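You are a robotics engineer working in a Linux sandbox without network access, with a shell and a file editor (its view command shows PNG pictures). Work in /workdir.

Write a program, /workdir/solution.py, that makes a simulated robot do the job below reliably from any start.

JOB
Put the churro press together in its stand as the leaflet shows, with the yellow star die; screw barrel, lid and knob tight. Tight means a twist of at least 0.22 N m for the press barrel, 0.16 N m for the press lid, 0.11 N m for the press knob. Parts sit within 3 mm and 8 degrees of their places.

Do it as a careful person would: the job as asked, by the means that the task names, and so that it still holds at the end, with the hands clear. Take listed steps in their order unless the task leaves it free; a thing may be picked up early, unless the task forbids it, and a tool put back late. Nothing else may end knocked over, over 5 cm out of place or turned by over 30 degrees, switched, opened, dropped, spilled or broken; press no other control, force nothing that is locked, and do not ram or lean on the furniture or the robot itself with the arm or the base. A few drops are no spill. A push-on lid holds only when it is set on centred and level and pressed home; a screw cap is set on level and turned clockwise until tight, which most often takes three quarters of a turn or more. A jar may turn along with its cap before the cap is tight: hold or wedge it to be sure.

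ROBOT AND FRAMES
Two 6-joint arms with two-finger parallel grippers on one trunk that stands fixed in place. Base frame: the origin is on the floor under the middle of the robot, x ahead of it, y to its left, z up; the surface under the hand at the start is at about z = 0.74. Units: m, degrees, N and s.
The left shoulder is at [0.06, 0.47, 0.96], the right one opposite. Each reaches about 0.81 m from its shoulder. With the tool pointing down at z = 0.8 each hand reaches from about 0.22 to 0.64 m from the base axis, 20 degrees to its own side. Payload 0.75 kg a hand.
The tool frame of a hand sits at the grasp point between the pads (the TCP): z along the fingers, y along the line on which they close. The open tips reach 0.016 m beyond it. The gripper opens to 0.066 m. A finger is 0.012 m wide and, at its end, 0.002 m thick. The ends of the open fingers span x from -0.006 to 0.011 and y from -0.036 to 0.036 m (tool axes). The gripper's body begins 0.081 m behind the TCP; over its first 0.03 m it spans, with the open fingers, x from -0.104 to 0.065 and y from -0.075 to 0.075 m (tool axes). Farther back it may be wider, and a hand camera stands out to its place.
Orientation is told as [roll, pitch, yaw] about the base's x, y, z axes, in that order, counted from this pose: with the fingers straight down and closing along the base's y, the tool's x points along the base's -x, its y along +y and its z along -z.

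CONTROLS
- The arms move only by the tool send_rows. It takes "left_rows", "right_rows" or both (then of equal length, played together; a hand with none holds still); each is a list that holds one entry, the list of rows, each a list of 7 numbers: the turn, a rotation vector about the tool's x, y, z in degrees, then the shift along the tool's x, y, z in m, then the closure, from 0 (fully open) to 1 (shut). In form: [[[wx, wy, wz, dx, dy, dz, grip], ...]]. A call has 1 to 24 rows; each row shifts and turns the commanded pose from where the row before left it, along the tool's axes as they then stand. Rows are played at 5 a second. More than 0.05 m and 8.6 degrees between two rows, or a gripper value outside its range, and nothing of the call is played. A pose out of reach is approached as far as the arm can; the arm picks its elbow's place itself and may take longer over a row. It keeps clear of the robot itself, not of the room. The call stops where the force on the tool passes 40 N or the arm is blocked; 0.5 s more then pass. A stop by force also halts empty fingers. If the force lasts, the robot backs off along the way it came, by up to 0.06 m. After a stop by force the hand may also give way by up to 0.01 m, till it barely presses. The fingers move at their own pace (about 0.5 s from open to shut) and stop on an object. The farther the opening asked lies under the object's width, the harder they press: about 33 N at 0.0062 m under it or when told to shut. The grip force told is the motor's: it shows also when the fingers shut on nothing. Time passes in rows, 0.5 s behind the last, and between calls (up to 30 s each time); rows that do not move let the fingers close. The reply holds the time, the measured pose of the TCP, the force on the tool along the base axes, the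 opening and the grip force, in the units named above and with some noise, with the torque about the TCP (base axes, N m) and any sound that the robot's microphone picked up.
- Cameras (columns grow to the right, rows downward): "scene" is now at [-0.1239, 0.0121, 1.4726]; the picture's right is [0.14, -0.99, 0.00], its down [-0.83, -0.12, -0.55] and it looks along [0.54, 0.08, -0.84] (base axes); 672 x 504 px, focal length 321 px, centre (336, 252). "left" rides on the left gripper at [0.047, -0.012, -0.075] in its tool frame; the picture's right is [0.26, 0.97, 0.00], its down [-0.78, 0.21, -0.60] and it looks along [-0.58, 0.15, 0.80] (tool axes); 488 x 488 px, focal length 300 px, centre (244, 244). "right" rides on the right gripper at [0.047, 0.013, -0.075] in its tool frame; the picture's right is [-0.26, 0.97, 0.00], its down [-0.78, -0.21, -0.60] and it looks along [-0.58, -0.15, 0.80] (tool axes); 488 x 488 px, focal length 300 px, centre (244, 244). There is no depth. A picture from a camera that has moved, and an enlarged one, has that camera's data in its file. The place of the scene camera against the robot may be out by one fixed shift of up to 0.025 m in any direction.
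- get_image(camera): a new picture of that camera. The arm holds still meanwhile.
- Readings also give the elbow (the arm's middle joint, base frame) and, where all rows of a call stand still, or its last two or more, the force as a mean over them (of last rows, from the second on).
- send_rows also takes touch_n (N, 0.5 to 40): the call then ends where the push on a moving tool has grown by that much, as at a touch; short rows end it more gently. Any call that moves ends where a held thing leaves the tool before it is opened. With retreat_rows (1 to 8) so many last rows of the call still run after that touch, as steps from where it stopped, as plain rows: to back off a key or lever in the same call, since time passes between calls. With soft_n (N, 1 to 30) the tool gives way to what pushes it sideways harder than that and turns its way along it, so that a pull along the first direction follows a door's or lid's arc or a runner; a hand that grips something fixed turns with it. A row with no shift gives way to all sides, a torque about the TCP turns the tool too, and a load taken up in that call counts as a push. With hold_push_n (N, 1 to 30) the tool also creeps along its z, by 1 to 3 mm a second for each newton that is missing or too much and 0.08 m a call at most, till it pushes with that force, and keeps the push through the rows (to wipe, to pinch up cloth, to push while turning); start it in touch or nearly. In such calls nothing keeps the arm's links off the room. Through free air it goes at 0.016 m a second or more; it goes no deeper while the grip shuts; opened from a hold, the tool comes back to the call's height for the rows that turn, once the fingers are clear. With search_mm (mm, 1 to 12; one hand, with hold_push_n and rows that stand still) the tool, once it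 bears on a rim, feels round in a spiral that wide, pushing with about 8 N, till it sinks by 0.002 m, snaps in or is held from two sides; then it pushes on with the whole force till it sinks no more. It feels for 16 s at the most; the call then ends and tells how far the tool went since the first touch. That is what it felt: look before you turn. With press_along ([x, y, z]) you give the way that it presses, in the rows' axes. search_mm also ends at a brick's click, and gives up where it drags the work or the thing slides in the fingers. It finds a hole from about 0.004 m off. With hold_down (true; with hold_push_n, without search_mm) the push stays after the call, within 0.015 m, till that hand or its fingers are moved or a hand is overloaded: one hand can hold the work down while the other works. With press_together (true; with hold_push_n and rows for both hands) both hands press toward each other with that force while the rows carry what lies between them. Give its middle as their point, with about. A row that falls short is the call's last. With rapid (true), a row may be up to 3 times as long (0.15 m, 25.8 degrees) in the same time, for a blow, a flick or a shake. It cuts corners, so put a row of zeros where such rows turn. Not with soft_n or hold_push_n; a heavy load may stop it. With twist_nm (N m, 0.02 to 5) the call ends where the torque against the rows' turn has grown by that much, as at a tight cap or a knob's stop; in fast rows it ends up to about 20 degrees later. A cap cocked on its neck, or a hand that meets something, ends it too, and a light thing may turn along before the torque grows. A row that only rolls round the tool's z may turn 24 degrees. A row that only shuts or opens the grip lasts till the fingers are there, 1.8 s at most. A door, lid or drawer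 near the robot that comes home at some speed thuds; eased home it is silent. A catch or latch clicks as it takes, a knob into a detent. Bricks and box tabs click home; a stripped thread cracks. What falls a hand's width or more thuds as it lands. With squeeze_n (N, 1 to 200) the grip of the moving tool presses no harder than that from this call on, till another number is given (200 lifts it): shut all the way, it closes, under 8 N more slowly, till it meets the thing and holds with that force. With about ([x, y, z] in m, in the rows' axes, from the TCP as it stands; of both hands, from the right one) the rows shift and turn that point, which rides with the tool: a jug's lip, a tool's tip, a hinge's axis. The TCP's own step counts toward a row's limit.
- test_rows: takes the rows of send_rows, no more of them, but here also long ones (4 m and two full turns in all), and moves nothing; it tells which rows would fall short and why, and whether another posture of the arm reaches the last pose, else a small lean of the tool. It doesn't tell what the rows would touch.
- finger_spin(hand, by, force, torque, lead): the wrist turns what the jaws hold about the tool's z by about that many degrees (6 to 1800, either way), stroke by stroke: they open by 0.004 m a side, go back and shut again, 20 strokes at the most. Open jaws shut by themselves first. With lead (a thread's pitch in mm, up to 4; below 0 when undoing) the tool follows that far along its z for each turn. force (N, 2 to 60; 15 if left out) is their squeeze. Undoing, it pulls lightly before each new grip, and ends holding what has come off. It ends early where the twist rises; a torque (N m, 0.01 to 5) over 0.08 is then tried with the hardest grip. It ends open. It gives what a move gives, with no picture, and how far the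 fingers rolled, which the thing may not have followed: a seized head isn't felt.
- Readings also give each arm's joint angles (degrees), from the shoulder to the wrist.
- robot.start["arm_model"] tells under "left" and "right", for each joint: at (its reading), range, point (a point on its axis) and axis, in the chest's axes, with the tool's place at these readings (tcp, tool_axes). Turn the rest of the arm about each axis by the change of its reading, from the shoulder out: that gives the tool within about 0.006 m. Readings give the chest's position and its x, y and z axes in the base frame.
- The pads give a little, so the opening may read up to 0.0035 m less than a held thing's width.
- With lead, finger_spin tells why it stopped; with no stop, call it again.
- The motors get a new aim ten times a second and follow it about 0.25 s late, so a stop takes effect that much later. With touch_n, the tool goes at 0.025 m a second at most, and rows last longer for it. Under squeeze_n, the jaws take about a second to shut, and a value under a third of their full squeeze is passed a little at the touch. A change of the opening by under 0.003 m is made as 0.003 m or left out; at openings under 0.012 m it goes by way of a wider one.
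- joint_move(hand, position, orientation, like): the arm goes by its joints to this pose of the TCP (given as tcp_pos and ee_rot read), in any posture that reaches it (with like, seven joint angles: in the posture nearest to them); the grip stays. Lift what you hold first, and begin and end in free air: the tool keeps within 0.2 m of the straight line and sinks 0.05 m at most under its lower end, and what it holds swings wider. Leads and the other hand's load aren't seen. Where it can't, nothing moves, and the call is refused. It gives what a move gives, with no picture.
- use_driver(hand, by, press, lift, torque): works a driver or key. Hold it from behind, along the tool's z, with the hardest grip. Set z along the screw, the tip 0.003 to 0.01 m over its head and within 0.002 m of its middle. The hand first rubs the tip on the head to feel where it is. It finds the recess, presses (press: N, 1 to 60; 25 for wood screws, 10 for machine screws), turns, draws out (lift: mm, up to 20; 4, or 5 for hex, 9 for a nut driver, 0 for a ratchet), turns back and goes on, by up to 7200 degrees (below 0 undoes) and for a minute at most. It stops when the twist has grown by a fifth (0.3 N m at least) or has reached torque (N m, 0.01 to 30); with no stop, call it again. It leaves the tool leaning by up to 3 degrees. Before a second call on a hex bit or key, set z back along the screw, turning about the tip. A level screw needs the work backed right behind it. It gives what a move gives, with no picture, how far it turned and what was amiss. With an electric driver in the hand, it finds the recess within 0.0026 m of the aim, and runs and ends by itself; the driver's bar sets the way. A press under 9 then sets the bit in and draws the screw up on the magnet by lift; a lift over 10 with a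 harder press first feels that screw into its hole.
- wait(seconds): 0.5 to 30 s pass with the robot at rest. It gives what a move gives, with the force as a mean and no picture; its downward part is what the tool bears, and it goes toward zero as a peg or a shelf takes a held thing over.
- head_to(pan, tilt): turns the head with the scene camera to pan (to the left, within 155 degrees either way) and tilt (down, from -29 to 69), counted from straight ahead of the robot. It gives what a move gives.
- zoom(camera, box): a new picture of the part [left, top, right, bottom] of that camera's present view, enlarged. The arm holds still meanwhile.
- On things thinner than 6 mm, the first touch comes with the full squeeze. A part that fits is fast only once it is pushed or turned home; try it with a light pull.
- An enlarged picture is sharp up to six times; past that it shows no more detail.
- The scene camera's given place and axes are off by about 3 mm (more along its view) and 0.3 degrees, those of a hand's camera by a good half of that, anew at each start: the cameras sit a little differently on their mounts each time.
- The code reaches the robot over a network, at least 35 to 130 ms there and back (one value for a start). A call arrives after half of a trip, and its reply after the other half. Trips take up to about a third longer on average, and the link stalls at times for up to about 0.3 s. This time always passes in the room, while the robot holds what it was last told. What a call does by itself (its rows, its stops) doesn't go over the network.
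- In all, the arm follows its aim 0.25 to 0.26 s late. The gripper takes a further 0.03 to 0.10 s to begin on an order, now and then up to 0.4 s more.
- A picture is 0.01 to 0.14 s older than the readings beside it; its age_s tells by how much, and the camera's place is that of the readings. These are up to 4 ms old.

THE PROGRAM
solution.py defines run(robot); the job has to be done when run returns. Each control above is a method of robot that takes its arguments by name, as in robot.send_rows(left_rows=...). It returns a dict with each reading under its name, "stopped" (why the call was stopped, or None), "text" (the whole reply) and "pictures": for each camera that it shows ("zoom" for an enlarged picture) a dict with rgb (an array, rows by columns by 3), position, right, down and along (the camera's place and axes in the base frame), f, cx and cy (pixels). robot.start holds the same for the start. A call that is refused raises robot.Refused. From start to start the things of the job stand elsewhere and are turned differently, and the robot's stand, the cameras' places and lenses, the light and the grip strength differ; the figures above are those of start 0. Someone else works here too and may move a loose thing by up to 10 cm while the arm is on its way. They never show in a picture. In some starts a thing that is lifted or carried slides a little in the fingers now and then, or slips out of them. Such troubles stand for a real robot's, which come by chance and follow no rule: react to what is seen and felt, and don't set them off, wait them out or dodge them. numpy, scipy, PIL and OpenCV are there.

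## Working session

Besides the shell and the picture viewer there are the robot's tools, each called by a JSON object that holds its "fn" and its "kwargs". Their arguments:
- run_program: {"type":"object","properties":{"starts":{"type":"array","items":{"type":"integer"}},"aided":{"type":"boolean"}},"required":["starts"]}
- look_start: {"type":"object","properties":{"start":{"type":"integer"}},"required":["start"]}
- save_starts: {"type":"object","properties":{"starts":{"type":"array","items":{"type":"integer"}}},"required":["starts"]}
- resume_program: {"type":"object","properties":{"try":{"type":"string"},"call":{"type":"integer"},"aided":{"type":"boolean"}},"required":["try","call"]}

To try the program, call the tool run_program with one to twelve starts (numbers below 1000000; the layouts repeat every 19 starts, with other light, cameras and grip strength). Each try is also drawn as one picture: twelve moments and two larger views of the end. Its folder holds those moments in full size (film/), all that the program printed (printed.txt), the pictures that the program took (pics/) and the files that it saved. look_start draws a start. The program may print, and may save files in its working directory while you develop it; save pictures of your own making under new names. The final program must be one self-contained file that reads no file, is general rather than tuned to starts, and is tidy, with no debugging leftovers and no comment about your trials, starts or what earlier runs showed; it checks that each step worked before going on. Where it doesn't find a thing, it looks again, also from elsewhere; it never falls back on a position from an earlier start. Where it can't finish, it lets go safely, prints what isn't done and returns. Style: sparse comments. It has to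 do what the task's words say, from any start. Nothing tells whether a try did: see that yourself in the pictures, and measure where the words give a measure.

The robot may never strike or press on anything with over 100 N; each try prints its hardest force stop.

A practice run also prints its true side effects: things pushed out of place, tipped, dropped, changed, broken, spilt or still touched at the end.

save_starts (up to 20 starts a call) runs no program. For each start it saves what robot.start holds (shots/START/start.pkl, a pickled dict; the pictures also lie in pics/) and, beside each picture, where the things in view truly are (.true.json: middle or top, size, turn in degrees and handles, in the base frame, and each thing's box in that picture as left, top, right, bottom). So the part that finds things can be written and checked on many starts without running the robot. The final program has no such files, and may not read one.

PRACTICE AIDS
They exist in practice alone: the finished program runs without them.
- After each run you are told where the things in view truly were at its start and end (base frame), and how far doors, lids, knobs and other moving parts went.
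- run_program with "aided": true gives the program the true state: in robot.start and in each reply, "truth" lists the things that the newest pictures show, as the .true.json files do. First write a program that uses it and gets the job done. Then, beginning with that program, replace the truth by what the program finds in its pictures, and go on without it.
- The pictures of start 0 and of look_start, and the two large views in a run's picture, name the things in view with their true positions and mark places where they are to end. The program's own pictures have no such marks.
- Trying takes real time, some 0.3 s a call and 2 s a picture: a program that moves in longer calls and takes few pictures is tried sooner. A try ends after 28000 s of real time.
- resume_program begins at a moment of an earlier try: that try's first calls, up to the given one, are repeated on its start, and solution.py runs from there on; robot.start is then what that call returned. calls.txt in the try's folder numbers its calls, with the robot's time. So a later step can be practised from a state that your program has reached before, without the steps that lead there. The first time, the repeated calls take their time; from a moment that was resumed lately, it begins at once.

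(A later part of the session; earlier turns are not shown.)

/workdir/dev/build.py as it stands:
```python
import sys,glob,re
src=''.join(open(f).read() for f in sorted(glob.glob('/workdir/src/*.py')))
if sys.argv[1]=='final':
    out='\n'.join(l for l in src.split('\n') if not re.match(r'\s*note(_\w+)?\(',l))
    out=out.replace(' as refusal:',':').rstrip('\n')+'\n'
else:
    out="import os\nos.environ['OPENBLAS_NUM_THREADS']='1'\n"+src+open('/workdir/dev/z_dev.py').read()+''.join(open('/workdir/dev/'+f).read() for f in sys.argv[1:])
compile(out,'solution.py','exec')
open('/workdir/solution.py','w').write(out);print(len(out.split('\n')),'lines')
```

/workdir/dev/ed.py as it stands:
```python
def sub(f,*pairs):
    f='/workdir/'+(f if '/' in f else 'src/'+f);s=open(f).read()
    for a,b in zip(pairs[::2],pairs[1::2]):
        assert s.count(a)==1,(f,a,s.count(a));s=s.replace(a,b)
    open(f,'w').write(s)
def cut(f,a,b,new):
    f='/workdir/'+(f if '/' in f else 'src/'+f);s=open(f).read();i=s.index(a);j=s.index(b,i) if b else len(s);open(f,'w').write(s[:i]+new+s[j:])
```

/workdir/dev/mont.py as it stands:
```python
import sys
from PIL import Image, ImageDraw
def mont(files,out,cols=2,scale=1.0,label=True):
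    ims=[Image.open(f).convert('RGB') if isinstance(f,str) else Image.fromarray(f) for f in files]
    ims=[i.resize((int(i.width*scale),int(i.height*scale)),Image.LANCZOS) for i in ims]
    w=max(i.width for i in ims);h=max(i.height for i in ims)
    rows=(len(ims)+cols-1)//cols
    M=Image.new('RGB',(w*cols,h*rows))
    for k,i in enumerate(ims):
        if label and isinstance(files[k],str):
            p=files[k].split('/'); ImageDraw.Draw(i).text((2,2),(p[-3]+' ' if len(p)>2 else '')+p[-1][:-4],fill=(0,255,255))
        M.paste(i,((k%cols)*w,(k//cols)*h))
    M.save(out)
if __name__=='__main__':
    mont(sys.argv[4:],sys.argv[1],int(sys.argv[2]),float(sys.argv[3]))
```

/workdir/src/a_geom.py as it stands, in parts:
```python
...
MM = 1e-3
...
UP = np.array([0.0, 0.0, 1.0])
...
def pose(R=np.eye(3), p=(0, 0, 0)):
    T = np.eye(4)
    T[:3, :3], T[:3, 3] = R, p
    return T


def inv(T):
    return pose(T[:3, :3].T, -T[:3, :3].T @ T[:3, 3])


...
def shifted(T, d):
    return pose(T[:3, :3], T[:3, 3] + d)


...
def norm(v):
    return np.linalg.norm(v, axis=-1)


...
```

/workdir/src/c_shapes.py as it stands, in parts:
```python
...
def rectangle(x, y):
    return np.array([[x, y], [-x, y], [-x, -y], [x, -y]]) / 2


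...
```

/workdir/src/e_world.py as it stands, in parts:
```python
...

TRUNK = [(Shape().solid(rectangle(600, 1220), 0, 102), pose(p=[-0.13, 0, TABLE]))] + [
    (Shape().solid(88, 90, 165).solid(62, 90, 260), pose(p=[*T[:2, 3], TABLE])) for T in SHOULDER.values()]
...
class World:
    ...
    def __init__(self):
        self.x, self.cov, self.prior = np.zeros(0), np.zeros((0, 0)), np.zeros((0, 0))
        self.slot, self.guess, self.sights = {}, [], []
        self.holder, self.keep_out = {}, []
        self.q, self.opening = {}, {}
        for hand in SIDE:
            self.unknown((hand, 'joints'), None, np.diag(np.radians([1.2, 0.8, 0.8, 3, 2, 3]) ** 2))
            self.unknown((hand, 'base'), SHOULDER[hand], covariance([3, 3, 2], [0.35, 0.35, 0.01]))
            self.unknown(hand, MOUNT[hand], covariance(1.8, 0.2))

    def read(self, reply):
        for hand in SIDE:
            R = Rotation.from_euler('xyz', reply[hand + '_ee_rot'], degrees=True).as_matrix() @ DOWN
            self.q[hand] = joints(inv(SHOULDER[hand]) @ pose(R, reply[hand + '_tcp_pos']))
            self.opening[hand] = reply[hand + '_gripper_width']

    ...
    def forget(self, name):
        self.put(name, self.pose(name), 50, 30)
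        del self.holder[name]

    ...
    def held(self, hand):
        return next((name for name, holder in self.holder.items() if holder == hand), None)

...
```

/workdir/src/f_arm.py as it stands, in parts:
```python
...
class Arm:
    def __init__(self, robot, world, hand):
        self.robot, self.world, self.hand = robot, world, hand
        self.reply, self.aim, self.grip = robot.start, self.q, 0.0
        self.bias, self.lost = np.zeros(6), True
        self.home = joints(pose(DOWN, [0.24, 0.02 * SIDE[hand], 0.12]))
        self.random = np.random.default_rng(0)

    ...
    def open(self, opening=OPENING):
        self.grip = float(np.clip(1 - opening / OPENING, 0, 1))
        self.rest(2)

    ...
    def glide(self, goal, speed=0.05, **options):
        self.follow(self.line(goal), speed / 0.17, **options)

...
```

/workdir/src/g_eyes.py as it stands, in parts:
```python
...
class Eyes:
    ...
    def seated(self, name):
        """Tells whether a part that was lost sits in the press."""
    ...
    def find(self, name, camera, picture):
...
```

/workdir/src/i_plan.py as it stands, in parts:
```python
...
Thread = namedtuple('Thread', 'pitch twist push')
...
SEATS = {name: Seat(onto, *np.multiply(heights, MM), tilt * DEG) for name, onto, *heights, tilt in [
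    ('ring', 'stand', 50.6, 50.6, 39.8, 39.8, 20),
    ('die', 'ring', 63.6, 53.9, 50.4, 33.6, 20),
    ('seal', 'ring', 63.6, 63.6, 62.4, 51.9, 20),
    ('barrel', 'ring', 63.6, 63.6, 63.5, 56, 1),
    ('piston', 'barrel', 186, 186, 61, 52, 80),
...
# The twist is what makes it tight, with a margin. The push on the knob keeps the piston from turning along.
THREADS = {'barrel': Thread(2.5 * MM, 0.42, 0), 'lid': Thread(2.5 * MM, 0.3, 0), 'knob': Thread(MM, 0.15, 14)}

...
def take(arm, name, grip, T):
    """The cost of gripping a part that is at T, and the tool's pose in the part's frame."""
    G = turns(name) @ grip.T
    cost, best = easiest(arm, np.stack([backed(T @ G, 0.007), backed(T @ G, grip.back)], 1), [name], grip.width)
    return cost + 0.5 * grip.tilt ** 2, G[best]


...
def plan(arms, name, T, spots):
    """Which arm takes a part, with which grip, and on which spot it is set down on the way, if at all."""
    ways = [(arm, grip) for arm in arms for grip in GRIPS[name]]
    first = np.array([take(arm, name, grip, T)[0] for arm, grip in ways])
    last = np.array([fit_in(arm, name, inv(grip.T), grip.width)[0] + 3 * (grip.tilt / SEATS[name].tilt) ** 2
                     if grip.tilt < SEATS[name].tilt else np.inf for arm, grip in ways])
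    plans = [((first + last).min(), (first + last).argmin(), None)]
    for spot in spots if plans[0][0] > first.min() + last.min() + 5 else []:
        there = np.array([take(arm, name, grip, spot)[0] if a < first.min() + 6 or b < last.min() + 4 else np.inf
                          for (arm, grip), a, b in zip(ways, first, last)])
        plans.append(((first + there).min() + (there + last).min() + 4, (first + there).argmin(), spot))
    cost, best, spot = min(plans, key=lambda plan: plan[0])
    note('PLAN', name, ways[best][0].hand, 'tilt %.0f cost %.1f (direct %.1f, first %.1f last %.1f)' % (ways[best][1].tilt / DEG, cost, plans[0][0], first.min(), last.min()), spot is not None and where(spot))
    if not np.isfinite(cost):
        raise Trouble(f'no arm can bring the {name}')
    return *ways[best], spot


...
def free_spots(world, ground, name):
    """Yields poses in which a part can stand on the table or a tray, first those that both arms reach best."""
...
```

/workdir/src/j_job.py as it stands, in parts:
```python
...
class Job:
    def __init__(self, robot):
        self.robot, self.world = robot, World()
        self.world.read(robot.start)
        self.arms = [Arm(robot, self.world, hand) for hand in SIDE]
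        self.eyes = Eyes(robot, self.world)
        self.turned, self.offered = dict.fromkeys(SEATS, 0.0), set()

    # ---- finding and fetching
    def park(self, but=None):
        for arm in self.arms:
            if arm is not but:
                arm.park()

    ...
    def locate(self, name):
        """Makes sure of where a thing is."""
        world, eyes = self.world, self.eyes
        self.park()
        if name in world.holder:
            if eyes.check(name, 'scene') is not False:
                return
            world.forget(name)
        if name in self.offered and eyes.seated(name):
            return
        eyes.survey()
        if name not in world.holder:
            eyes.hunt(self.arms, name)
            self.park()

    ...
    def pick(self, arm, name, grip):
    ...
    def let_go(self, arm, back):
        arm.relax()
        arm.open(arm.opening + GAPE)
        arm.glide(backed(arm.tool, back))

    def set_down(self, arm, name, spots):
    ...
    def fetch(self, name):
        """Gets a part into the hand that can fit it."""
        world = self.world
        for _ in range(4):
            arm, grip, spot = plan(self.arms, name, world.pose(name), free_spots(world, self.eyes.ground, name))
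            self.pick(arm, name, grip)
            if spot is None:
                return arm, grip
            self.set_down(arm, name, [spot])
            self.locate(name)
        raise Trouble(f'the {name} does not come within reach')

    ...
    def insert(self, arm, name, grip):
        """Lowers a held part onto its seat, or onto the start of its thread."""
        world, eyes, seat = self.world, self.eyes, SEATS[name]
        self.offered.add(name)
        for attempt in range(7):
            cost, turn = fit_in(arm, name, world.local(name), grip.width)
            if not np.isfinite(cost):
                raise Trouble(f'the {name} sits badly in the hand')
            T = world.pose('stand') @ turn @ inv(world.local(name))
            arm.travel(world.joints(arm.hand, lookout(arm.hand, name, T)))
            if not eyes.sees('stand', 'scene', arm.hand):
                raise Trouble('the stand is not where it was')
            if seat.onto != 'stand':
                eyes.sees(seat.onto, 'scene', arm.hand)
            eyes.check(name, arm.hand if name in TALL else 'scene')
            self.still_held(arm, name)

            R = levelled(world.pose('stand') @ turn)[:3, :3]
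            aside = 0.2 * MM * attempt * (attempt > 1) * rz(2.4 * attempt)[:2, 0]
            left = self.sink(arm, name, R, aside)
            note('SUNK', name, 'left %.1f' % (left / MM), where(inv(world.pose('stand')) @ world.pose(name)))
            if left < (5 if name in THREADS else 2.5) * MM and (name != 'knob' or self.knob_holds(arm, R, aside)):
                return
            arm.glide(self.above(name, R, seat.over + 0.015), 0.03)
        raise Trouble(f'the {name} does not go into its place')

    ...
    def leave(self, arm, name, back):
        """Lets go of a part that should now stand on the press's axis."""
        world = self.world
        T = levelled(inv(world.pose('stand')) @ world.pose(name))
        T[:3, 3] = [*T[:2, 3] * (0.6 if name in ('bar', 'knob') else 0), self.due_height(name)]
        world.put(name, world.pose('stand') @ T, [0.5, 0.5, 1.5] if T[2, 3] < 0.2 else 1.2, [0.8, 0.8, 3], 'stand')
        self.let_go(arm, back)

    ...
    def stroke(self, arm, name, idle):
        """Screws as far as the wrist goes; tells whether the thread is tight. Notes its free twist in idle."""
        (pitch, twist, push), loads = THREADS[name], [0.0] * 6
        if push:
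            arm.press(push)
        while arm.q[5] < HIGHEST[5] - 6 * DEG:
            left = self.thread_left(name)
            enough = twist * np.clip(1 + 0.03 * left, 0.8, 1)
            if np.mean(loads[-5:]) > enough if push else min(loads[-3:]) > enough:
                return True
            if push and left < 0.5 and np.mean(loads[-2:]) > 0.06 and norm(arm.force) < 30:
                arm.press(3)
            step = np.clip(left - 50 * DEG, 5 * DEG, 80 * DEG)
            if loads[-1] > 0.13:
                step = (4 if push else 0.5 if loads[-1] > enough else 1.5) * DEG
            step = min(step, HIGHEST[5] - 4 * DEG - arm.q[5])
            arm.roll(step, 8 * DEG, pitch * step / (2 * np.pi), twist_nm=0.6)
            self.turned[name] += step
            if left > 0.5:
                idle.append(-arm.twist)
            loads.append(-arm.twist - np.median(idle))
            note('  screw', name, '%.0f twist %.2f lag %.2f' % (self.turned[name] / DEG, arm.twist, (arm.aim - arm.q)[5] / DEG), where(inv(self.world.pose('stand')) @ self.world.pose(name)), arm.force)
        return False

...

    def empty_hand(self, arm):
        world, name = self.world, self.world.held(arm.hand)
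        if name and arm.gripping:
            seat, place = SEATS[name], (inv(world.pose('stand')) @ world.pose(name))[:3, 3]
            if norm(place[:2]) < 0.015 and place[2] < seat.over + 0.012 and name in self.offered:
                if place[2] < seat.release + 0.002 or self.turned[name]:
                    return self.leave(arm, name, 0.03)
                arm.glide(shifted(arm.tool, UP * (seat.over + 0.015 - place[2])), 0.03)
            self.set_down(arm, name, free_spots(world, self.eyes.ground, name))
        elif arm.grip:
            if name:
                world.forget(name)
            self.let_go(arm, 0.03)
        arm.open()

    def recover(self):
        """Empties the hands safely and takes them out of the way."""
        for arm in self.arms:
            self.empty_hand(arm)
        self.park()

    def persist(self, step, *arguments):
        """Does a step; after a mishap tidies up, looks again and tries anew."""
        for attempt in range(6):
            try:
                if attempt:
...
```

```bash
cd /workdir && cat src/dd_find.py; cat dev/z_dev.py dev/x9.py dev/sm.sh; grep -n "screw knob" runs/026_start69/log.txt | tail -22 | cut -c1-170
```

```text
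# ----------------------------------------------------------------- finding

Look = namedtuple('Look', 'colour points tilts score')
CELL = 0.0035
GRID = np.stack(np.meshgrid(np.arange(0.16, 0.95, CELL), np.arange(-0.75, 0.9, CELL), [TABLE], indexing='ij'), -1)[:, :, 0]


def circle(radius, z):
    return MM * np.c_[unit(polygon(8, 1))[[0, 4, 2, 6, 1, 5, 3, 7]] * radius, np.ones(8) * z]


# Each thing's colour, points that show it, the tilts at which it may rest, and the least score of a true fit.
LOOKS = {
    'stand': Look('dark', circle(64, 24), (0,), 0.6),
    'tray': Look('pale green', circle((115, 85), 6), (0,), 0.5),
    'second tray': Look('pale green', circle((115, 85), 6), (0,), 0.5),
    'piston': Look('white', circle(12, 14), (0, 94), 0.55),
    'barrel': Look('steel', circle(8, np.linspace(45, 105, 8)), (0, 90, 180), 0.55),
    'ring': Look('red', circle(23, 18), (0, 180, 90, 20), 0.6),
    'lid': Look('red', circle(19, 9), (0, 20, 180, 155), 0.55),
    'die': Look('yellow', circle(15, 16), (0, 42, 20, 180), 0.6),
    'seal': Look('blue', circle(18.9, 2), (0, 20), 0.55),
    'bar': Look('wood', circle((55, 4), 12), (0, 90), 0.6),
    'green die': Look('green', circle(15, 16), (0,), 0.65),
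    'white die': Look('white', circle(15, 16), (0,), 0.7),
    'knob': Look('dark', circle(10, 21), (0, 70, 180), 0.55),
    'piston holder': Look('wood', circle(20, 8), (0,), 0.65),
    'die holder': Look('wood', circle(13.5, 10), (0,), 0.75),
}


def disc(radius):
    return cv2.getStructuringElement(cv2.MORPH_ELLIPSE, (2 * round(radius / CELL) + 1,) * 2)


def blobs(mask):
    """The convex outlines of a map's patches, largest first, as rows and columns."""
    outlines = cv2.findContours(mask.astype(np.uint8), cv2.RETR_EXTERNAL, cv2.CHAIN_APPROX_SIMPLE)[0]
    outlines = sorted(outlines, key=cv2.contourArea, reverse=True)
    return [cv2.approxPolyDP(cv2.convexHull(outline, clockwise=True), 1, True)[:, 0, ::-1] for outline in outlines]


def covered(world, camera, skip, height=0.0):
    """A map of what the robot and the known things hide from a camera."""
    coarse = GRID[1::3, 1::3] + UP * height
    mask = world.screen(camera, skip)(apply(inv(world.pose(camera)), coarse.reshape(-1, 3)))
    return cv2.resize(mask.reshape(coarse.shape[:2]).astype(np.float32), GRID.shape[1::-1]) > 0.5


def distances(world, names, height):
    """A map of how far it is, up to 20 cm, to the nearest of some things."""
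    least = np.full(GRID.shape[:2], 0.2)
    for name in names:
        T, shape = world.pose(name), SHAPES[name]
        near = norm(GRID - apply(T, shape.middle)) < shape.size + 0.2
        least[near] = np.minimum(least[near], shape.distance(apply(inv(T), GRID[near] + UP * height)))
    return least


class Ground:
    """Maps of the table from a picture of the scene: how far inside it and how far from anything a point is."""

    def __init__(self, picture, world):
        P = apply(inv(world.pose('scene')), GRID)
        seen, hsv = picture.inside(picture.pixels(P)), picture.hsv[picture.index(P)]
        sample = hsv[seen & picture.coloured('wood', P) & (abs(GRID[..., 1]) < 0.45)]
        if len(sample) < 1000:
            raise Trouble('the table is not in view')
        wood = seen & (abs(hsv - np.median(sample, 0)) < [3.5, 0.08, 0.4]).all(-1)
        top = (wood | (distances(world, set(TRAYS) & set(world.holder), 0.002) < 0.004)).astype(np.uint8)
        whole = cv2.morphologyEx(cv2.morphologyEx(top, cv2.MORPH_OPEN, disc(0.01)), cv2.MORPH_CLOSE, disc(0.02))
        table = cv2.fillConvexPoly(0 * top, blobs(whole)[0][:, ::-1].copy(), 1)
        self.inset = ndimage.distance_transform_edt(table) * CELL
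        known = covered(world, 'scene', TRAYS)
        smooth = picture.edge_maps.max(0)[picture.index(P)] < 0.45
        self.room = ndimage.distance_transform_edt(table & top & smooth & ~known) * CELL
        bulky = cv2.morphologyEx(table & ~top & ~known, cv2.MORPH_OPEN, disc(0.04))
        self.open = (ndimage.distance_transform_edt(1 - table) * CELL < 0.06) & (GRID[..., 0] < 0.75)
        self.bulks = []
        for corners in blobs(bulky) if set(HEAVY) <= set(world.holder) else []:
            section = GRID[tuple(corners.T)]
            middle = section.mean(0)
            self.bulks.append((Shape().solid((section - middle)[:, :2] / MM, 0, 260), pose(p=middle)))
            self.open &= outside(section[:, :2], GRID.reshape(-1, 3)).reshape(seen.shape) > 0.01


def likely_poses(picture, C, name, tilt, spots, blind):
    """Poses in the room at which a thing's colour and edges show best to a camera at C."""
    shape, look, M, found = SHAPES[name], LOOKS[name], inv(C), []
    tilted = pose(rx(tilt)) @ pose(rz(30 * DEG * (name == 'ring')), -shape.middle)
    skin = apply(tilted, shape.skin())
    size = norm(skin[:, :2]).max()
    for yaw in np.arange(0, DEG * (360 if tilt else SYMMETRY.get(name, 1)), min(1.5 * CELL / size, 20 * DEG)):
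        rest = pose(rz(yaw), UP * (0.007 * (name not in HEAVY) - skin[:, 2].min())) @ tilted
        left, misses = spots, -4 * blind
        for point in apply(rest, look.points):
            misses = misses + ~picture.coloured(look.colour, apply(M, left + point))
            left, misses = left[misses < 3], misses[misses < 3]
        cells = left[:, :2] // (0.03 + 2 * size) @ [1, 100]
        for cell in np.unique(cells):
            here = left[cells == cell]
            P, _, normals, _ = picture.outline(shape, M @ shifted(rest, here.mean(0)), lambda Q: Q[:, 2] < 0.02)
            if len(P) > 20:
                few = np.linspace(0, len(P) - 1, 40).astype(int)
                rows, columns = picture.index((here @ M[:3, :3].T)[:, None] + apply(M @ rest, P[few]))
                votes = picture.edge_maps[direction_bins(normals[few]), rows, columns].mean(1)
                found.append((votes.max(), shifted(rest, here[votes.argmax()])))
    best = []
    for _, T in sorted(found, key=lambda entry: -entry[0]):
        if len(best) < 8 and all(norm(apply(T, look.points) - apply(B, look.points)).max() > 0.012 for B in best):
            best.append(T)
    return best


def shows_colour(picture, name, T, hidden):
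    P = apply(T, LOOKS[name].points)
    P = P[picture.inside(picture.pixels(P)) & ~hidden(P)]
    return picture.coloured(LOOKS[name].colour, P).sum() >= len(P) / 2


def search(picture, world, camera, name, area):
    """The best fit of a thing anywhere in an area of the table, or None."""
    C, hidden, shape = world.pose(camera), world.screen(camera, [name]), world.laden(name)
    area = area & picture.inside(picture.pixels(apply(inv(C), GRID))) & ~covered(world, camera, HEAVY, 0.035)
    others, stand = {other for other in world.loose() if (other in TRAYS) == (name in TRAYS)}, {'stand'}
    area &= np.minimum(distances(world, others - stand, 0.012), distances(world, others & stand, 0.04)) > 0.01
    spots = GRID[area] + np.outer(distances(world, others & stand, 0.012)[area] < 0, UP * 0.021)
    blind = covered(world, camera, HEAVY)[area] * (name not in HEAVY)
    doubt = ([4, 4, 1 if name in TRAYS else 15], [0.3, 0.3, 3]) if name in HEAVY else (5, 3)
    fits = [(LOOKS[name].score, None)]

    def attempt(T):
        fit = picture.fit(shape, inv(C) @ T, hidden, covariance(*doubt, T[:3, :3]), (7, 5, 4, 3, 2, 2))
        worth = fit.score * fit.share ** 0.25 - (lean(T) > 0.2) * (0.02 if shape.size > 0.05 else 0.12)
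        note_candidate(name, lean(T), C, fit, worth)
        if worth > fits[-1][0] and shows_colour(picture, name, fit.T, hidden):
            fits.append((worth, fit))

    for tilt in np.radians(LOOKS[name].tilts):
        for T in likely_poses(picture, C, name, tilt, spots, blind) if fits[-1][0] < 0.76 else []:
            attempt(T)
    if name == 'barrel' and len(fits) > 1:
        T = C @ fits[-1][1].T
        for end_for_end in (pose(), pose(rx(np.pi), 2 * shape.middle)):
            for step in circle(3, 0):
                attempt(shifted(T @ end_for_end, step))
    return fits[-1][1]


# ---- development aids
import os, pickle, json, time, sys, traceback
np.set_printoptions(precision=2, suppress=True, linewidth=200)
cv2.setNumThreads(1)
NAMES={'stand':'press stand','ring':'nozzle ring','die':'star die','seal':'sealing ring','barrel':'press barrel','piston':'press piston','lid':'press lid','bar':'handle bar','knob':'press knob'}
class DEV: n=0; clock=0; truth={}; log=None; shots=0
def note(*a):
    if DEV.log is None: DEV.log=open('log.txt','a')
    print('%4d %5.0f'%(DEV.n,DEV.clock),*a,file=DEV.log,flush=True)
def show(d): return '['+' '.join('%5.2f'%v for v in np.r_[d[:3]/MM,d[3:]/DEG])+']'
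def where(T): return '(%.1f %.1f %.1f lean %.1f yaw %.0f)'%(*(T[:3,3]/MM),lean(T)/DEG,heading(T[:3,0])/DEG)
def extra_text(r):
    return ' | '.join(l for l in r['text'].split('\n') if not l.startswith(('clock','left_','right_','chest','head pan')))
def overlay(picture,name,T,hidden,img=None,col=(0,255,255)):
    if img is None: img=picture.rgb.copy()
    for p in picture.outline(SHAPES[name],T,hidden)[1]: cv2.circle(img,tuple(np.round(p*16).astype(int).tolist()),12,col,-1,cv2.LINE_AA,4)
    return img
def save_img(tag,img):
    os.makedirs('fit',exist_ok=True);cv2.imwrite('fit/%04d_%s.jpg'%(DEV.n,tag),img[...,::-1],[1,88])
def note_fit(world,picture,camera,name,T,fit,hidden):
    C=world.pose(camera);A,B=C@T,C@fit.T
    d=np.r_[B[:3,3]-A[:3,3],rotvec(B[:3,:3]@A[:3,:3].T)]
    note('  see %-6s %-5s score %.2f share %.2f chi %5.1f'%(name,camera,fit.score,fit.share,world.surprise(camera,name,fit)),show(d),where(B))
    if fit.score<0.66 and name not in ROUGH and DEV.log is not sys.stdout: fake_module();pickle.dump((world,camera,name),open('bad_%04d.pkl'%DEV.n,'wb'))
    save_img(camera+'_'+name,overlay(picture,name,fit.T,hidden))
class Spy:
    def __init__(s,robot): s._r=robot;s.start=robot.start;s.Refused=robot.Refused;s.see(robot.start)
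    def see(s,r):
        DEV.clock=r.get('clock',DEV.clock)
        for t in r.get('truth',[]) or []: DEV.truth[t['name']]=dict(t,n=DEV.n)
    def __getattr__(s,name):
        if name.startswith('_'): raise AttributeError(name)
        def f(**k):
            DEV.n+=1;r=getattr(s._r,name)(**k);s.see(r)
            pickle.dump((DEV.n,name,k,{a:b for a,b in r.items() if a not in('pictures','truth')}),open('calls.pkl','ab'))
            x=extra_text(r) if 'clock' in r else ''
            if 'ound' in x or 'heard' in x: note('SOUND',x)
            return r
        return f
    def __reduce__(s): return (int,())
def truth(name):
    t=DEV.truth.get(NAMES.get(name,name))
    return t and 'TRUE@%d %s y%d t%s'%(t['n'],t['centre'],t['yaw'],t['tilt'])
def true_pose(name):
    t=DEV.truth[NAMES.get(name,name)]
    return pose(rz(t['yaw']*DEG),[*t['centre'][:2],t['centre'][2]-t['size'][2]/2])
def start_number(): return int(os.getcwd().split('start')[-1].split('_')[0])
def truth_world(world):
    for t in json.load(open([f for f in __import__('glob').glob('/workdir/shots/%d/pics/*scene*.true.json'%(start_number()%19))][0]))['things']: DEV.truth.setdefault(t['name'],dict(t,n=0))
    for n in NAMES:
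        if n=='stand': world.put(n,pose(true_pose(n)[:3,:3],[*true_pose(n)[:2,3],TABLE]),[5,5,.1],[.05,.05,2])
        else: world.put(n,true_pose(n),5,8 if n=='die' else 1)
    for n in('nozzle tray','barrel tray'): world.fixtures[n]=(Shape().solid(rectangle(260,200),0,5.5).solid(rectangle(260,200),0,18,rectangle(250,190)),true_pose(n))
    T=true_pose('nozzle tray')
    for y in(-.08,.08): world.fixtures['die%f'%y]=(SHAPES['die'],shifted(T,[-.045,y,.009]))
    world.fixtures['platform']=(Shape().solid(rectangle(600,1400),0,105),pose(p=[-.13,0,TABLE]))
    L=Shape().solid(rectangle(200,900),0,310);L.zone=True
    world.fixtures['leaflet']=(L,pose(ry(.38),[T[0,3]+.16,T[1,3]-.28,TABLE])@pose(p=[.1,0,0]))
    L=Shape().solid(rectangle(280,280),0,85);L.zone=True
    world.fixtures['basket']=(L,pose(p=[T[0,3]+.26,T[1,3]+.245,TABLE]))
def load_calls(d):
    f=open(d+'/calls.pkl','rb');L=[]
    while 1:
        try: L.append(pickle.load(f))
        except EOFError: return L
def note_lag(a,kind,slack): pickle.dump((a.hand,kind,a.q,a.aim,slack,a.world.held(a.hand)),open('lag.pkl','ab'))
def fake_module():
    import types
    m=types.ModuleType(__name__);m.__dict__.update(globals());sys.modules[__name__]=m
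def checkpoint(tag,obj):
    fake_module();pickle.dump((DEV.n,DEV.truth,obj),open('cp_%s.pkl'%tag,'wb'));note('CHECKPOINT',tag,DEV.n)
CAND=[]
def note_candidate(name,tilt,C,fit,worth): CAND.append((worth,tilt,C@fit.T,fit))
def note_survey(world,picture):
    img=picture.rgb.copy()
    for n in world.holder: overlay(picture,n,inv(world.pose('scene'))@world.pose(n),world.screen('scene',[n]),img)
    save_img('survey',img)
def note_trouble(t): note('TROUBLE',t,'@',' > '.join('%s:%d'%(f.name,f.lineno) for f in traceback.extract_tb(t.__traceback__)[1:]))
real_run,real_persist=run,Job.persist
def persist(self,step,*a):
    note('STEP',step.__name__,*a,'cpu %.0f'%time.process_time());real_persist(self,step,*a);checkpoint('_'.join([step.__name__,*a]),self)
Job.persist=persist
def run(robot):
    try: real_run(Spy(robot))
    except Exception: note(traceback.format_exc());print(traceback.format_exc()[-400:])
    note('END cpu %.0f'%time.process_time())
#!/bin/bash
# sm.sh runNumber
for d in runs/$1_start*; do s=${d##*start}; echo "== $s (layout $((s%19)))  $(tail -1 $d/log.txt) $(grep -c . $d/printed.txt)"; grep -E "TROUBLE|SUNK|TIGHT|CAUGHT|ANEW|BAR |Error|SET DOWN" $d/log.txt | sed 's/  */ /g; s/ @ .*> \([a-z_]*\):[0-9]* > \([a-z_]*\):[0-9]*$/ @\1>\2/; s/^ *\([0-9]*\) [0-9]* /\1 /; s/SUNK \([a-z]*\) left \([-0-9.]*\).*/\1 \2/; s/SET DOWN \([a-z]*\).*/relay/; s/ idle.*//; s/\(CAUGHT [A-Za-z]*\).*/\1/; s/\(askew [-0-9.]*\).*/\1/; s/TROUBLE/!!/' | cut -c1-90 | tr '\n' ';'; echo; done
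909: 949  1346   screw knob 2155 twist -0.10 lag 0.93 (4.0 0.3 238.7 lean 0.3 yaw 38) [7.5, 14.0, 10.2]
910: 950  1347   screw knob 2160 twist -0.09 lag 0.90 (3.7 0.8 238.7 lean 0.2 yaw 33) [1.9, 2.3, 4.4]
911: 951  1348   screw knob 2165 twist -0.08 lag 0.86 (3.4 1.3 238.9 lean 0.2 yaw 28) [8.8, 14.7, 13.1]
912: 952  1348   screw knob 2170 twist -0.08 lag 1.08 (3.4 1.4 238.9 lean 0.1 yaw 23) [3.8, 6.1, 6.8]
913: 953  1349   screw knob 2175 twist -0.08 lag 0.74 (3.2 1.7 238.9 lean 0.1 yaw 18) [1.4, -0.6, 4.1]
914: 954  1350   screw knob 2180 twist -0.06 lag 0.73 (3.3 1.7 238.9 lean 0.0 yaw 13) [3.4, 3.8, 6.5]
915: 955  1351   screw knob 2185 twist -0.08 lag 0.67 (3.3 1.7 238.9 lean 0.1 yaw 8) [8.6, 13.5, 10.4]
916: 956  1352   screw knob 2190 twist -0.07 lag 0.96 (3.3 1.7 238.9 lean 0.0 yaw 3) [4.3, 7.4, 6.3]
917: 957  1352   screw knob 2195 twist -0.04 lag 0.77 (3.4 1.7 238.9 lean 0.1 yaw -2) [5.7, 10.7, 9.5]
918: 958  1353   screw knob 2200 twist -0.06 lag 1.17 (3.3 1.6 238.9 lean 0.1 yaw -7) [4.1, 7.2, 7.3]
919: 959  1354   screw knob 2205 twist -0.13 lag 1.17 (3.3 1.6 238.9 lean 0.1 yaw -12) [-3.0, -6.7, 0.6]
934: 979  1379   screw knob 2210 twist -0.13 lag 0.83 (1.5 -0.0 238.2 lean 0.5 yaw -16) [4.1, 4.5, 7.5]
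935: 980  1380   screw knob 2215 twist -0.15 lag 0.91 (1.8 0.5 238.2 lean 0.5 yaw -21) [5.4, 8.8, 10.1]
936: 982  1382   screw knob 2220 twist -0.10 lag 1.08 (2.4 1.1 238.3 lean 0.6 yaw -26) [4.2, 7.9, 11.9]
937: 983  1383   screw knob 2225 twist -0.13 lag 1.27 (2.4 1.2 238.3 lean 0.6 yaw -31) [7.7, 14.6, 16.4]
938: 984  1384   screw knob 2230 twist -0.18 lag 1.37 (2.4 1.1 238.4 lean 0.7 yaw -36) [-5.4, -8.2, 2.0]
939: 986  1386   screw knob 2235 twist -0.16 lag 0.98 (2.6 1.2 238.4 lean 0.8 yaw -41) [6.5, 11.3, 15.1]
940: 988  1388   screw knob 2240 twist -0.19 lag 1.27 (2.7 1.4 238.4 lean 0.8 yaw -46) [7.6, 12.5, 19.0]
941: 990  1390   screw knob 2245 twist -0.22 lag 1.46 (2.6 1.5 238.5 lean 0.9 yaw -51) [1.8, 2.8, 17.6]
942: 992  1393   screw knob 2249 twist -0.21 lag 1.52 (2.4 1.6 238.5 lean 0.9 yaw -54) [-6.1, -9.3, 12.3]
943: 994  1395   screw knob 2253 twist -0.22 lag 1.36 (2.5 1.9 238.6 lean 1.1 yaw -59) [0.6, 0.3, 18.8]
944: 996  1397   screw knob 2257 twist -0.28 lag 1.67 (2.5 1.7 238.6 lean 1.1 yaw -62) [-3.5, -7.4, 17.7]
```

```bash
cd /workdir && cp -r src dev/src_old5 && cat dev/ed.py && cat > /tmp/e1.py <<'EOF'
exec(open('/workdir/dev/ed.py').read())
sub('j_job.py',
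"            if np.mean(loads[-5:]) > enough if push else min(loads[-3:]) > enough:",
"            if np.mean(loads[-5 if push else -3:]) > enough:",
"""        self.turned, self.offered = dict.fromkeys(SEATS, 0.0), set()
""","""        self.turned = dict.fromkeys(SEATS, 0.0)
""",
"""        if name in self.offered and eyes.seated(name):
            return
""","",
"        self.offered.add(name)\n","        world.offered.add(name)\n",
"""        if name and arm.gripping:
            seat, place = SEATS[name], (inv(world.pose('stand')) @ world.pose(name))[:3, 3]
            if norm(place[:2]) < 0.015 and place[2] < seat.over + 0.012 and name in self.offered:
                if place[2] < seat.release + 0.002 or self.turned[name]:
                    return self.leave(arm, name, 0.03)
                arm.glide(shifted(arm.tool, UP * (seat.over + 0.015 - place[2])), 0.03)
            self.set_down(arm, name, free_spots(world, self.eyes.ground, name))
        elif arm.grip:
            if name:
                world.forget(name)
            self.let_go(arm, 0.03)
        arm.open()
""","""        if name:
            seat, place = SEATS[name], (inv(world.pose('stand')) @ world.pose(name))[:3, 3]
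            in_press = name in world.offered and norm(place[:2]) < 0.015 and place[2] < seat.over + 0.012
            if in_press and (place[2] < seat.release + 0.002 or self.turned[name]):
                self.leave(arm, name, 0.03)
            elif arm.gripping:
                if in_press:
                    arm.glide(shifted(arm.tool, UP * (seat.over + 0.015 - place[2])), 0.03)
                self.set_down(arm, name, free_spots(world, self.eyes.ground, name))
            else:
                world.forget(name)
        if arm.grip:
            self.let_go(arm, 0.03)
            arm.open()
""",
"""            self.pick(arm, name, grip)
""","""            arm.failures[id(grip)] += 1
            self.pick(arm, name, grip)
            arm.failures[id(grip)] -= 1
""")
sub('i_plan.py',"Thread(2.5 * MM, 0.42, 0), 'lid': Thread(2.5 * MM, 0.3, 0)","Thread(2.5 * MM, 0.35, 0), 'lid': Thread(2.5 * MM, 0.28, 0)",
"first = np.array([take(arm, name, grip, T)[0] for arm, grip in ways])","first = np.array([take(arm, name, grip, T)[0] + arm.failures[id(grip)] ** 3 for arm, grip in ways])")
sub('f_arm.py',"self.random = np.random.default_rng(0)","self.random, self.failures = np.random.default_rng(0), Counter()")
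sub('e_world.py',"self.holder, self.keep_out = {}, []","self.holder, self.keep_out, self.offered = {}, [], set()",
"rectangle(600, 1220)","rectangle(626, 1220)")
sub('g_eyes.py',"""                if name not in world.holder:
                    self.find(name, 'scene', picture)""","""                if not (name in world.holder or name in world.offered and self.seated(name)):
                    self.find(name, 'scene', picture)""")
EOF
python3 /tmp/e1.py; head -20 src/a_geom.py; cat dev/u11.py; cat src/b_kin.py
```

```text
def sub(f,*pairs):
    f='/workdir/'+(f if '/' in f else 'src/'+f);s=open(f).read()
    for a,b in zip(pairs[::2],pairs[1::2]):
        assert s.count(a)==1,(f,a,s.count(a));s=s.replace(a,b)
    open(f,'w').write(s)
def cut(f,a,b,new):
    f='/workdir/'+(f if '/' in f else 'src/'+f);s=open(f).read();i=s.index(a);j=s.index(b,i) if b else len(s);open(f,'w').write(s[:i]+new+s[j:])
"""Assembles the churro press with two arms, guided by edge models of its parts."""
import math
from collections import namedtuple
from copy import copy
from functools import cached_property

import cv2
import numpy as np
from scipy import ndimage
from scipy.linalg import block_diag
from scipy.spatial import ConvexHull
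from scipy.spatial.distance import cdist
from scipy.spatial.transform import Rotation

MM = 1e-3
DEG = np.pi / 180
TABLE = 0.74
UP = np.array([0.0, 0.0, 1.0])
DOWN = np.diag([-1.0, 1.0, -1.0])
SIDE = {'left': 1, 'right': -1}
exec(open('/workdir/dev/lib.py').read())
import io
note_fit=lambda *a:0;note_survey=lambda *a:0
class R: pass
for s in map(int,sys.argv[1:]):
    f='/tmp/sv%d.pkl'%s
    tr,w0,m=load_mosaic(s);r=R();r.start={'pictures':m};p=Picture(m['scene'])
    if os.path.exists(f): w,g=pickle.load(open(f,'rb'))
    else:
        w=World();w.q,w.opening=w0.q,w0.opening;d=m['scene'];DEV.log=io.StringIO()
        w.unknown('scene',pose(Rotation.from_matrix(np.stack([d['right'],d['down'],d['along']],1)).as_matrix(),d['position']),covariance(12,.35))
        e=Eyes(r,w);e.mosaic=lambda c:p;e.survey();g=e.ground;pickle.dump((w,g),open(f,'wb'));DEV.log=sys.stdout
    arms=[Arm(r,w,h) for h in SIDE];t=time.time()
    mv=work_spot(w,g);S=w.pose('stand');print('==',s,where(S),(S[:3,3]+mv)/MM,stretch(S[:3,3]+mv)/MM)
    if mv.any():
        towing(arms,mv);old=covered(w,'scene',[n for n in w.holder if n!='stand'])&(GRID[...,0]>.3)&(distances(w,TRAYS,.002)>0)&g.open
        g.room=ndimage.distance_transform_edt((g.room>0)|(cv2.dilate(old.astype(np.uint8),disc(.01))>0)&(distances(w,TRAYS,.002)>0))*CELL;w.lay('stand',shifted(S,mv))
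    for n in SEATS:
        t=time.time()
        try: plan(arms,n,w.pose(n),free_spots(w,g,n))
        except Exception as x: print(n,'FAIL',repr(x))
        if time.time()-t>5: print('slow',time.time()-t)
        w.put(n,shifted(w.pose('stand'),UP*SEATS[n].rest),1,1,'stand')
# -------------------------------------------------------------- kinematics

SHOULDER = {hand: pose(p=[0.06, 0.47 * s, 0.96]) for hand, s in SIDE.items()}
LINKS = np.array([[0, 0, 0], [0, 0, 0], [0.05955, 0, 0.3], [0.2, 0, 0], [0.1, 0, 0], [0.1047, 0, 0]])
AXES = np.eye(3)[[2, 1, 1, 0, 1, 0]]
TURNS = skew(AXES)
FLANGE = pose(ry(np.pi / 2), [0.095, 0, 0])
LOWEST = np.radians([-150, -60, 30, -160, 12, -166])
HIGHEST = np.radians([150, 66, 168, 160, 118, 166])
OPENING = 0.066
FINGERTIP = 0.016
FINGER = MM * np.array([[x, y, z] for z, xs, thick in ((16, (-6, 7), 2), (-45, (-22, 22), 23), (-82, (-22, 22), 26))
                        for x in xs for y in (0, thick)])
MOUNT = {hand: pose(Rotation.from_matrix([[0.2535 * s, -0.777, -0.5765],
                                          [0.967, 0.204 * s, 0.151 * s],
                                          [0.0, -0.596, 0.803]]).as_matrix(), [0.0476, -0.0125 * s, -0.0758])
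         for hand, s in SIDE.items()}


def frames(q):
    """The six joints' frames and the tool's, seen from the shoulder."""
    q = (np.asarray(q) - [0, 0, np.pi / 2, 0, 0, 0])[..., None, None]
    A = np.zeros(q.shape[:-2] + (4, 4))
    A[..., :3, :3] = np.eye(3) + np.sin(q) * TURNS + (1 - np.cos(q)) * (TURNS @ TURNS)
    A[..., :3, 3], A[..., 3, 3] = LINKS, 1
    F = [A[..., 0, :, :]]
    for i in range(1, 6):
        F.append(F[-1] @ A[..., i, :, :])
    return np.stack(F + [F[-1] @ FLANGE], -3)


def joints(T):
    """The joint angles that give tool poses T, seen from the shoulder."""
    upper, bend, fore = norm(LINKS[2]), np.arctan2(LINKS[2, 0], LINKS[2, 2]), 0.3
    x, y, z = np.moveaxis(T[..., :3, 3] - (LINKS[5, 0] + FLANGE[0, 3]) * T[..., :3, 2], -1, 0)
    span = np.sqrt(x * x + y * y + z * z)
    rise = np.arccos(np.clip((upper ** 2 + span ** 2 - fore ** 2) / (2 * upper * span), -1, 1))
    elbow = np.arccos(np.clip((span ** 2 - upper ** 2 - fore ** 2) / (2 * upper * fore), -1, 1))
    q = np.stack([np.arctan2(y, x), np.arctan2(np.hypot(x, y), z) - rise - bend, elbow + bend] + 3 * [0 * x], -1)
    M = np.swapaxes(frames(q)[..., 2, :3, :3], -1, -2) @ T[..., :3, :3] @ FLANGE[:3, :3].T
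    q[..., 3] = np.arctan2(M[..., 1, 0], -M[..., 2, 0])
    q[..., 4] = np.arccos(np.clip(M[..., 0, 0], -1, 1))
    q[..., 5] = np.arctan2(M[..., 0, 1], M[..., 0, 2])
    return q


def leeway(q):
    """How far the joints are from their limits; below 0 where a pose is out of reach."""
    return np.minimum(q - LOWEST, HIGHEST - q).min(-1)


def jacobian(F, point):
    axes = np.einsum('ijk,ik->ij', F[:6, :3, :3], AXES)
    return np.c_[np.cross(axes, point - F[:6, :3, 3]), axes].T


def hand_balls(opening):
    """Balls (x, y, z, radius) that cover the gripper, in the tool's frame."""
    tip, root = FINGER[:4], FINGER[4:8]
    corners = np.array([tip + t * (root - tip) for t in (0, 0.07, 0.15, 0.25, 0.37, 0.5, 0.65, 0.82, 1, 1.2)])
    finger = np.concatenate([corners, (corners[:, :2] + corners[:, 2:]) / 2], 1).reshape(-1, 3)
    finger = np.c_[finger + [0, opening / 2, 0], np.zeros(len(finger))]
    rail = [[x, y, -0.1, 0.022] for x in (-0.014, 0.014) for y in np.linspace(-0.058, 0.058, 6)]
    housing = [[x, y, -0.103, 0.026] for x in (-0.082, -0.055, -0.03, 0.043) for y in (-0.025, 0, 0.025)]
    rest = [[0.05, 0, -0.085, 0.028], [-0.07, 0, -0.135, 0.04], [0, 0, -0.14, 0.05], [0, 0, -0.19, 0.045]]
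    return np.vstack([finger, finger * [1, -1, 1, 1], rail, housing, rest])


def arm_balls(F, balls):
    """The hand's balls and those of the links, for arms with frames F."""
    T = F[..., -1, :, :]
    hand = balls[:, :3] @ np.swapaxes(T[..., :3, :3], -1, -2) + T[..., None, :3, 3]
    shoulder, elbow, wrist = (F[..., i, None, :3, 3] for i in (1, 2, 4))
    t = np.linspace(0, 1, 8)[:, None]
    centres = np.concatenate([hand, elbow + t * (wrist - elbow), elbow + t[1:4] * (shoulder - elbow)], -2)
    return centres, np.r_[balls[:, 3], np.full(11, 0.042)]
```

```bash
cd /workdir && cat > /tmp/e2.py <<'EOF'
exec(open('/workdir/dev/ed.py').read())
sub('a_geom.py',"import namedtuple","import Counter, namedtuple")
cut('j_job.py',"    def empty_hand","    def persist",'''    def unload(self, arm, name):
        world, seat = self.world, SEATS[name]
        *aside, height = (inv(world.pose('stand')) @ world.pose(name))[:3, 3]
        in_press = name in world.offered and norm(aside) < 0.015 and height < seat.over + 0.012
        if in_press and (height < seat.release + 0.002 or self.turned[name]):
            self.leave(arm, name, 0.03)
        elif arm.gripping:
            if in_press:
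                arm.glide(shifted(arm.tool, UP * (seat.over + 0.015 - height)), 0.03)
            self.set_down(arm, name, free_spots(world, self.eyes.ground, name))
        else:
            world.forget(name)
            self.let_go(arm, 0.03)

    def recover(self):
        """Empties the hands safely and takes them out of the way."""
        for arm in self.arms:
            if name := self.world.held(arm.hand):
                self.unload(arm, name)
            elif arm.grip:
                self.let_go(arm, 0.03)
            arm.open()
        self.park()

''')
EOF
python3 /tmp/e2.py; grep -n "def norm" -A2 src/a_geom.py; python3 dev/build.py x9.py; export OPENBLAS_NUM_THREADS=1; rm /tmp/sv*.pkl; nproc; for s in 0 3 5 6 7 9 10 11 12 16 22 41; do (python3 dev/u11.py $s > /tmp/p$s.txt 2>&1 &) ; done; sleep 150; for s in 0 3 5 6 7 9 10 11 12 16 22 41; do grep -E "==|bar|FAIL|Error" /tmp/p$s.txt | cut -c1-140; done
```

```text
79:def norm(v):
80-    return np.linalg.norm(v, axis=-1)
81-
1960 lines
2
== 0 (506.5 69.1 740.0 lean 0.0 yaw 67) [289.5 107.5 740. ] [429.04 621.43]
   0     0 PLAN barrel right tilt 20 cost 4.5 (direct inf, first 0.1 last 0.2) (268.5 -1.0 740.0 lean 0.0 yaw 0)
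   0     0 PLAN bar right tilt 30 cost 2.1 (direct 2.1, first 0.4 last 0.1) False
== 3 (339.4 -12.0 740.0 lean 0.0 yaw -3) [293.  -46.5 740. ] [566.62 483.36]
   0     0 PLAN barrel right tilt 0 cost 0.3 (direct 0.3, first 0.1 last 0.2) False
   0     0 PLAN bar right tilt 0 cost 0.6 (direct 0.6, first 0.4 last 0.2) False
== 5 (358.6 207.9 740.0 lean 0.0 yaw 94) [358.57 207.95 740.  ] [397.26 740.78]
   0     0 PLAN barrel left tilt 0 cost 0.3 (direct 0.3, first 0.1 last 0.2) False
   0     0 PLAN bar left tilt 0 cost 0.4 (direct 0.4, first 0.4 last 0.1) False
== 6 (524.8 68.5 740.0 lean 0.0 yaw 96) [289.5  86.5 740. ] [446.93 601.97]
   0     0 PLAN barrel right tilt 30 cost 4.9 (direct inf, first 0.1 last 0.2) (401.5 69.0 740.0 lean 0.0 yaw 0)
   0     0 PLAN bar right tilt 30 cost 2.1 (direct 2.1, first 0.4 last 0.1) False
== 7 (294.9 49.8 740.0 lean 0.0 yaw 104) [286.  69. 740.] [460.3  584.46]
   0     0 PLAN barrel right tilt 45 cost 6.1 (direct inf, first 1.1 last 0.2) (391.0 104.0 740.0 lean 0.0 yaw 0)
   0     0 PLAN bar left tilt 15 cost 1.6 (direct 1.6, first 0.4 last 0.1) False
== 9 (406.5 107.8 740.0 lean 0.0 yaw 86) [328.  135.5 740. ] [428.62 662.16]
   0     0 PLAN barrel right tilt 60 cost 6.8 (direct inf, first 1.2 last 0.2) (268.5 -1.0 740.0 lean 0.0 yaw 0)
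   0     0 PLAN bar left tilt 15 cost 2.8 (direct 2.8, first 0.4 last 0.1) False
== 10 (331.7 151.8 740.0 lean 0.0 yaw 111) [331.74 151.82 740.  ] [418.42 678.6 ]
   0     0 PLAN barrel left tilt 60 cost 6.5 (direct inf, first 1.1 last 0.2) (443.5 205.5 740.0 lean 0.0 yaw 0)
piston FAIL KeyError('piston')
   0     0 PLAN bar left tilt 40 cost inf (direct inf, first 1.1 last 0.1) False
bar FAIL Trouble('no arm can bring the bar')
== 11 (587.5 35.9 740.0 lean 0.0 yaw 80) [338.5  93.5 740. ] [468.31 628.57]
   0     0 PLAN barrel right tilt 30 cost 5.9 (direct inf, first 0.2 last 0.2) (328.0 -15.0 740.0 lean 0.0 yaw 0)
   0     0 PLAN bar right tilt 30 cost 2.2 (direct 2.2, first 0.4 last 0.2) False
== 12 (438.1 -12.1 740.0 lean 0.0 yaw -179) [338.5 -60.5 740. ] [599.16 495.23]
   0     0 PLAN barrel right tilt 0 cost 3.0 (direct 3.0, first 0.3 last 0.3) False
   0     0 PLAN bar right tilt 0 cost 0.6 (direct 0.6, first 0.4 last 0.3) False
== 16 (463.8 56.6 740.0 lean 0.0 yaw 92) [286.  83. 740.] [448.16 597.4 ]
   0     0 PLAN barrel right tilt 45 cost 6.2 (direct inf, first 1.0 last 0.2) (394.5 97.0 740.0 lean 0.0 yaw 0)
   0     0 PLAN bar right tilt 15 cost 3.3 (direct 3.3, first 0.4 last 0.1) False
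== 22 (328.2 -16.0 740.0 lean 0.0 yaw 177) [279. -50. 740.] [564.23 473.67]
   0     0 PLAN barrel right tilt 0 cost 0.2 (direct 0.2, first 0.0 last 0.2) False
   0     0 PLAN bar right tilt 0 cost 0.5 (direct 0.5, first 0.4 last 0.1) False
```

```bash
cd /workdir && cat dev/lib.py; ls runs/026_start67/*.pkl; cat /tmp/p41.txt | cut -c1-130; cat /tmp/p10.txt | cut -c1-130
```

```text
import glob,sys,os
sys.path.insert(0,'/workdir/dev')
from mont import mont
for f in sorted(glob.glob('/workdir/src/*.py'))+['/workdir/dev/z_dev.py']: exec(compile(open(f).read(),f,'exec'))
DEV.log=sys.stdout
import types
_m=types.ModuleType('<run_path>');_m.__dict__.update(globals());sys.modules['<run_path>']=_m
def load_mosaic(s):
    n,tr,(w,m)=pickle.load(open(f'/workdir/runs/015_start{s}/cp_mosaic.pkl','rb'));return tr,w,m
def load_pic(run,n):
    a=[c[0] for c in load_calls('/workdir/runs/'+run) if c[1] in('zoom','get_image')]
    b=sorted({int(os.path.basename(f).split('_')[0]) for f in glob.glob(f'/workdir/runs/{run}/pics/*.png')})
    f=glob.glob(f'/workdir/runs/{run}/pics/{b[a.index(n)-len(a)]:03d}_*.json')[0];d=json.load(open(f));d['rgb']=cv2.imread(f[:-4]+'png')[...,::-1].copy();return d
def run_mosaic(run,last):
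    t=[load_pic(run,n) for n in range(last-5,last+1)]
    return Picture(dict(t[0],rgb=np.vstack([np.hstack([x['rgb'] for x in t[i:i+3]]) for i in(0,3)])))
def load_job(run,tag,n=None):
    j=pickle.load(open(f'/workdir/runs/{run}/cp_{tag}.pkl','rb'))[2]
    for o in (j,j.world,j.eyes,j.eyes.ground,*j.arms,*j.world.sights): o.__class__=globals()[type(o).__name__]
    if n: j.world.read([c[3] for c in load_calls('/workdir/runs/'+run) if c[0]<=n and 'left_tcp_pos' in c[3]][-1])
    return j
runs/026_start67/bad_0068.pkl
runs/026_start67/bad_0423.pkl
runs/026_start67/calls.pkl
runs/026_start67/cp_bring_stand.pkl
runs/026_start67/cp_mount_barrel.pkl
runs/026_start67/cp_mount_die.pkl
runs/026_start67/cp_mount_lid.pkl
runs/026_start67/cp_mount_piston.pkl
runs/026_start67/cp_mount_ring.pkl
runs/026_start67/cp_mount_seal.pkl
runs/026_start67/cp_prepare.pkl
runs/026_start67/cp_recover.pkl
== 10 (331.7 151.8 740.0 lean 0.0 yaw 111) [331.74 151.82 740.  ] [418.42 678.6 ]
   0     0 PLAN ring left tilt 0 cost 0.7 (direct 0.7, first 0.3 last 0.4) False
   0     0 PLAN die left tilt 0 cost 0.8 (direct 0.8, first 0.3 last 0.4) False
   0     0 PLAN seal left tilt 0 cost 0.8 (direct 0.8, first 0.4 last 0.4) False
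   0     0 PLAN barrel left tilt 60 cost 6.5 (direct inf, first 1.1 last 0.2) (443.5 205.5 740.0 lean 0.0 yaw 0)
piston FAIL KeyError('piston')
   0     0 PLAN lid left tilt 30 cost 6.4 (direct inf, first 0.3 last 0.6) (492.5 188.0 740.0 lean 0.0 yaw 0)
   0     0 PLAN bar left tilt 40 cost inf (direct inf, first 1.1 last 0.1) False
bar FAIL Trouble('no arm can bring the bar')
   0     0 PLAN knob right tilt 15 cost 6.1 (direct inf, first 0.3 last 0.4) (261.5 58.5 740.0 lean 0.0 yaw 0)
```

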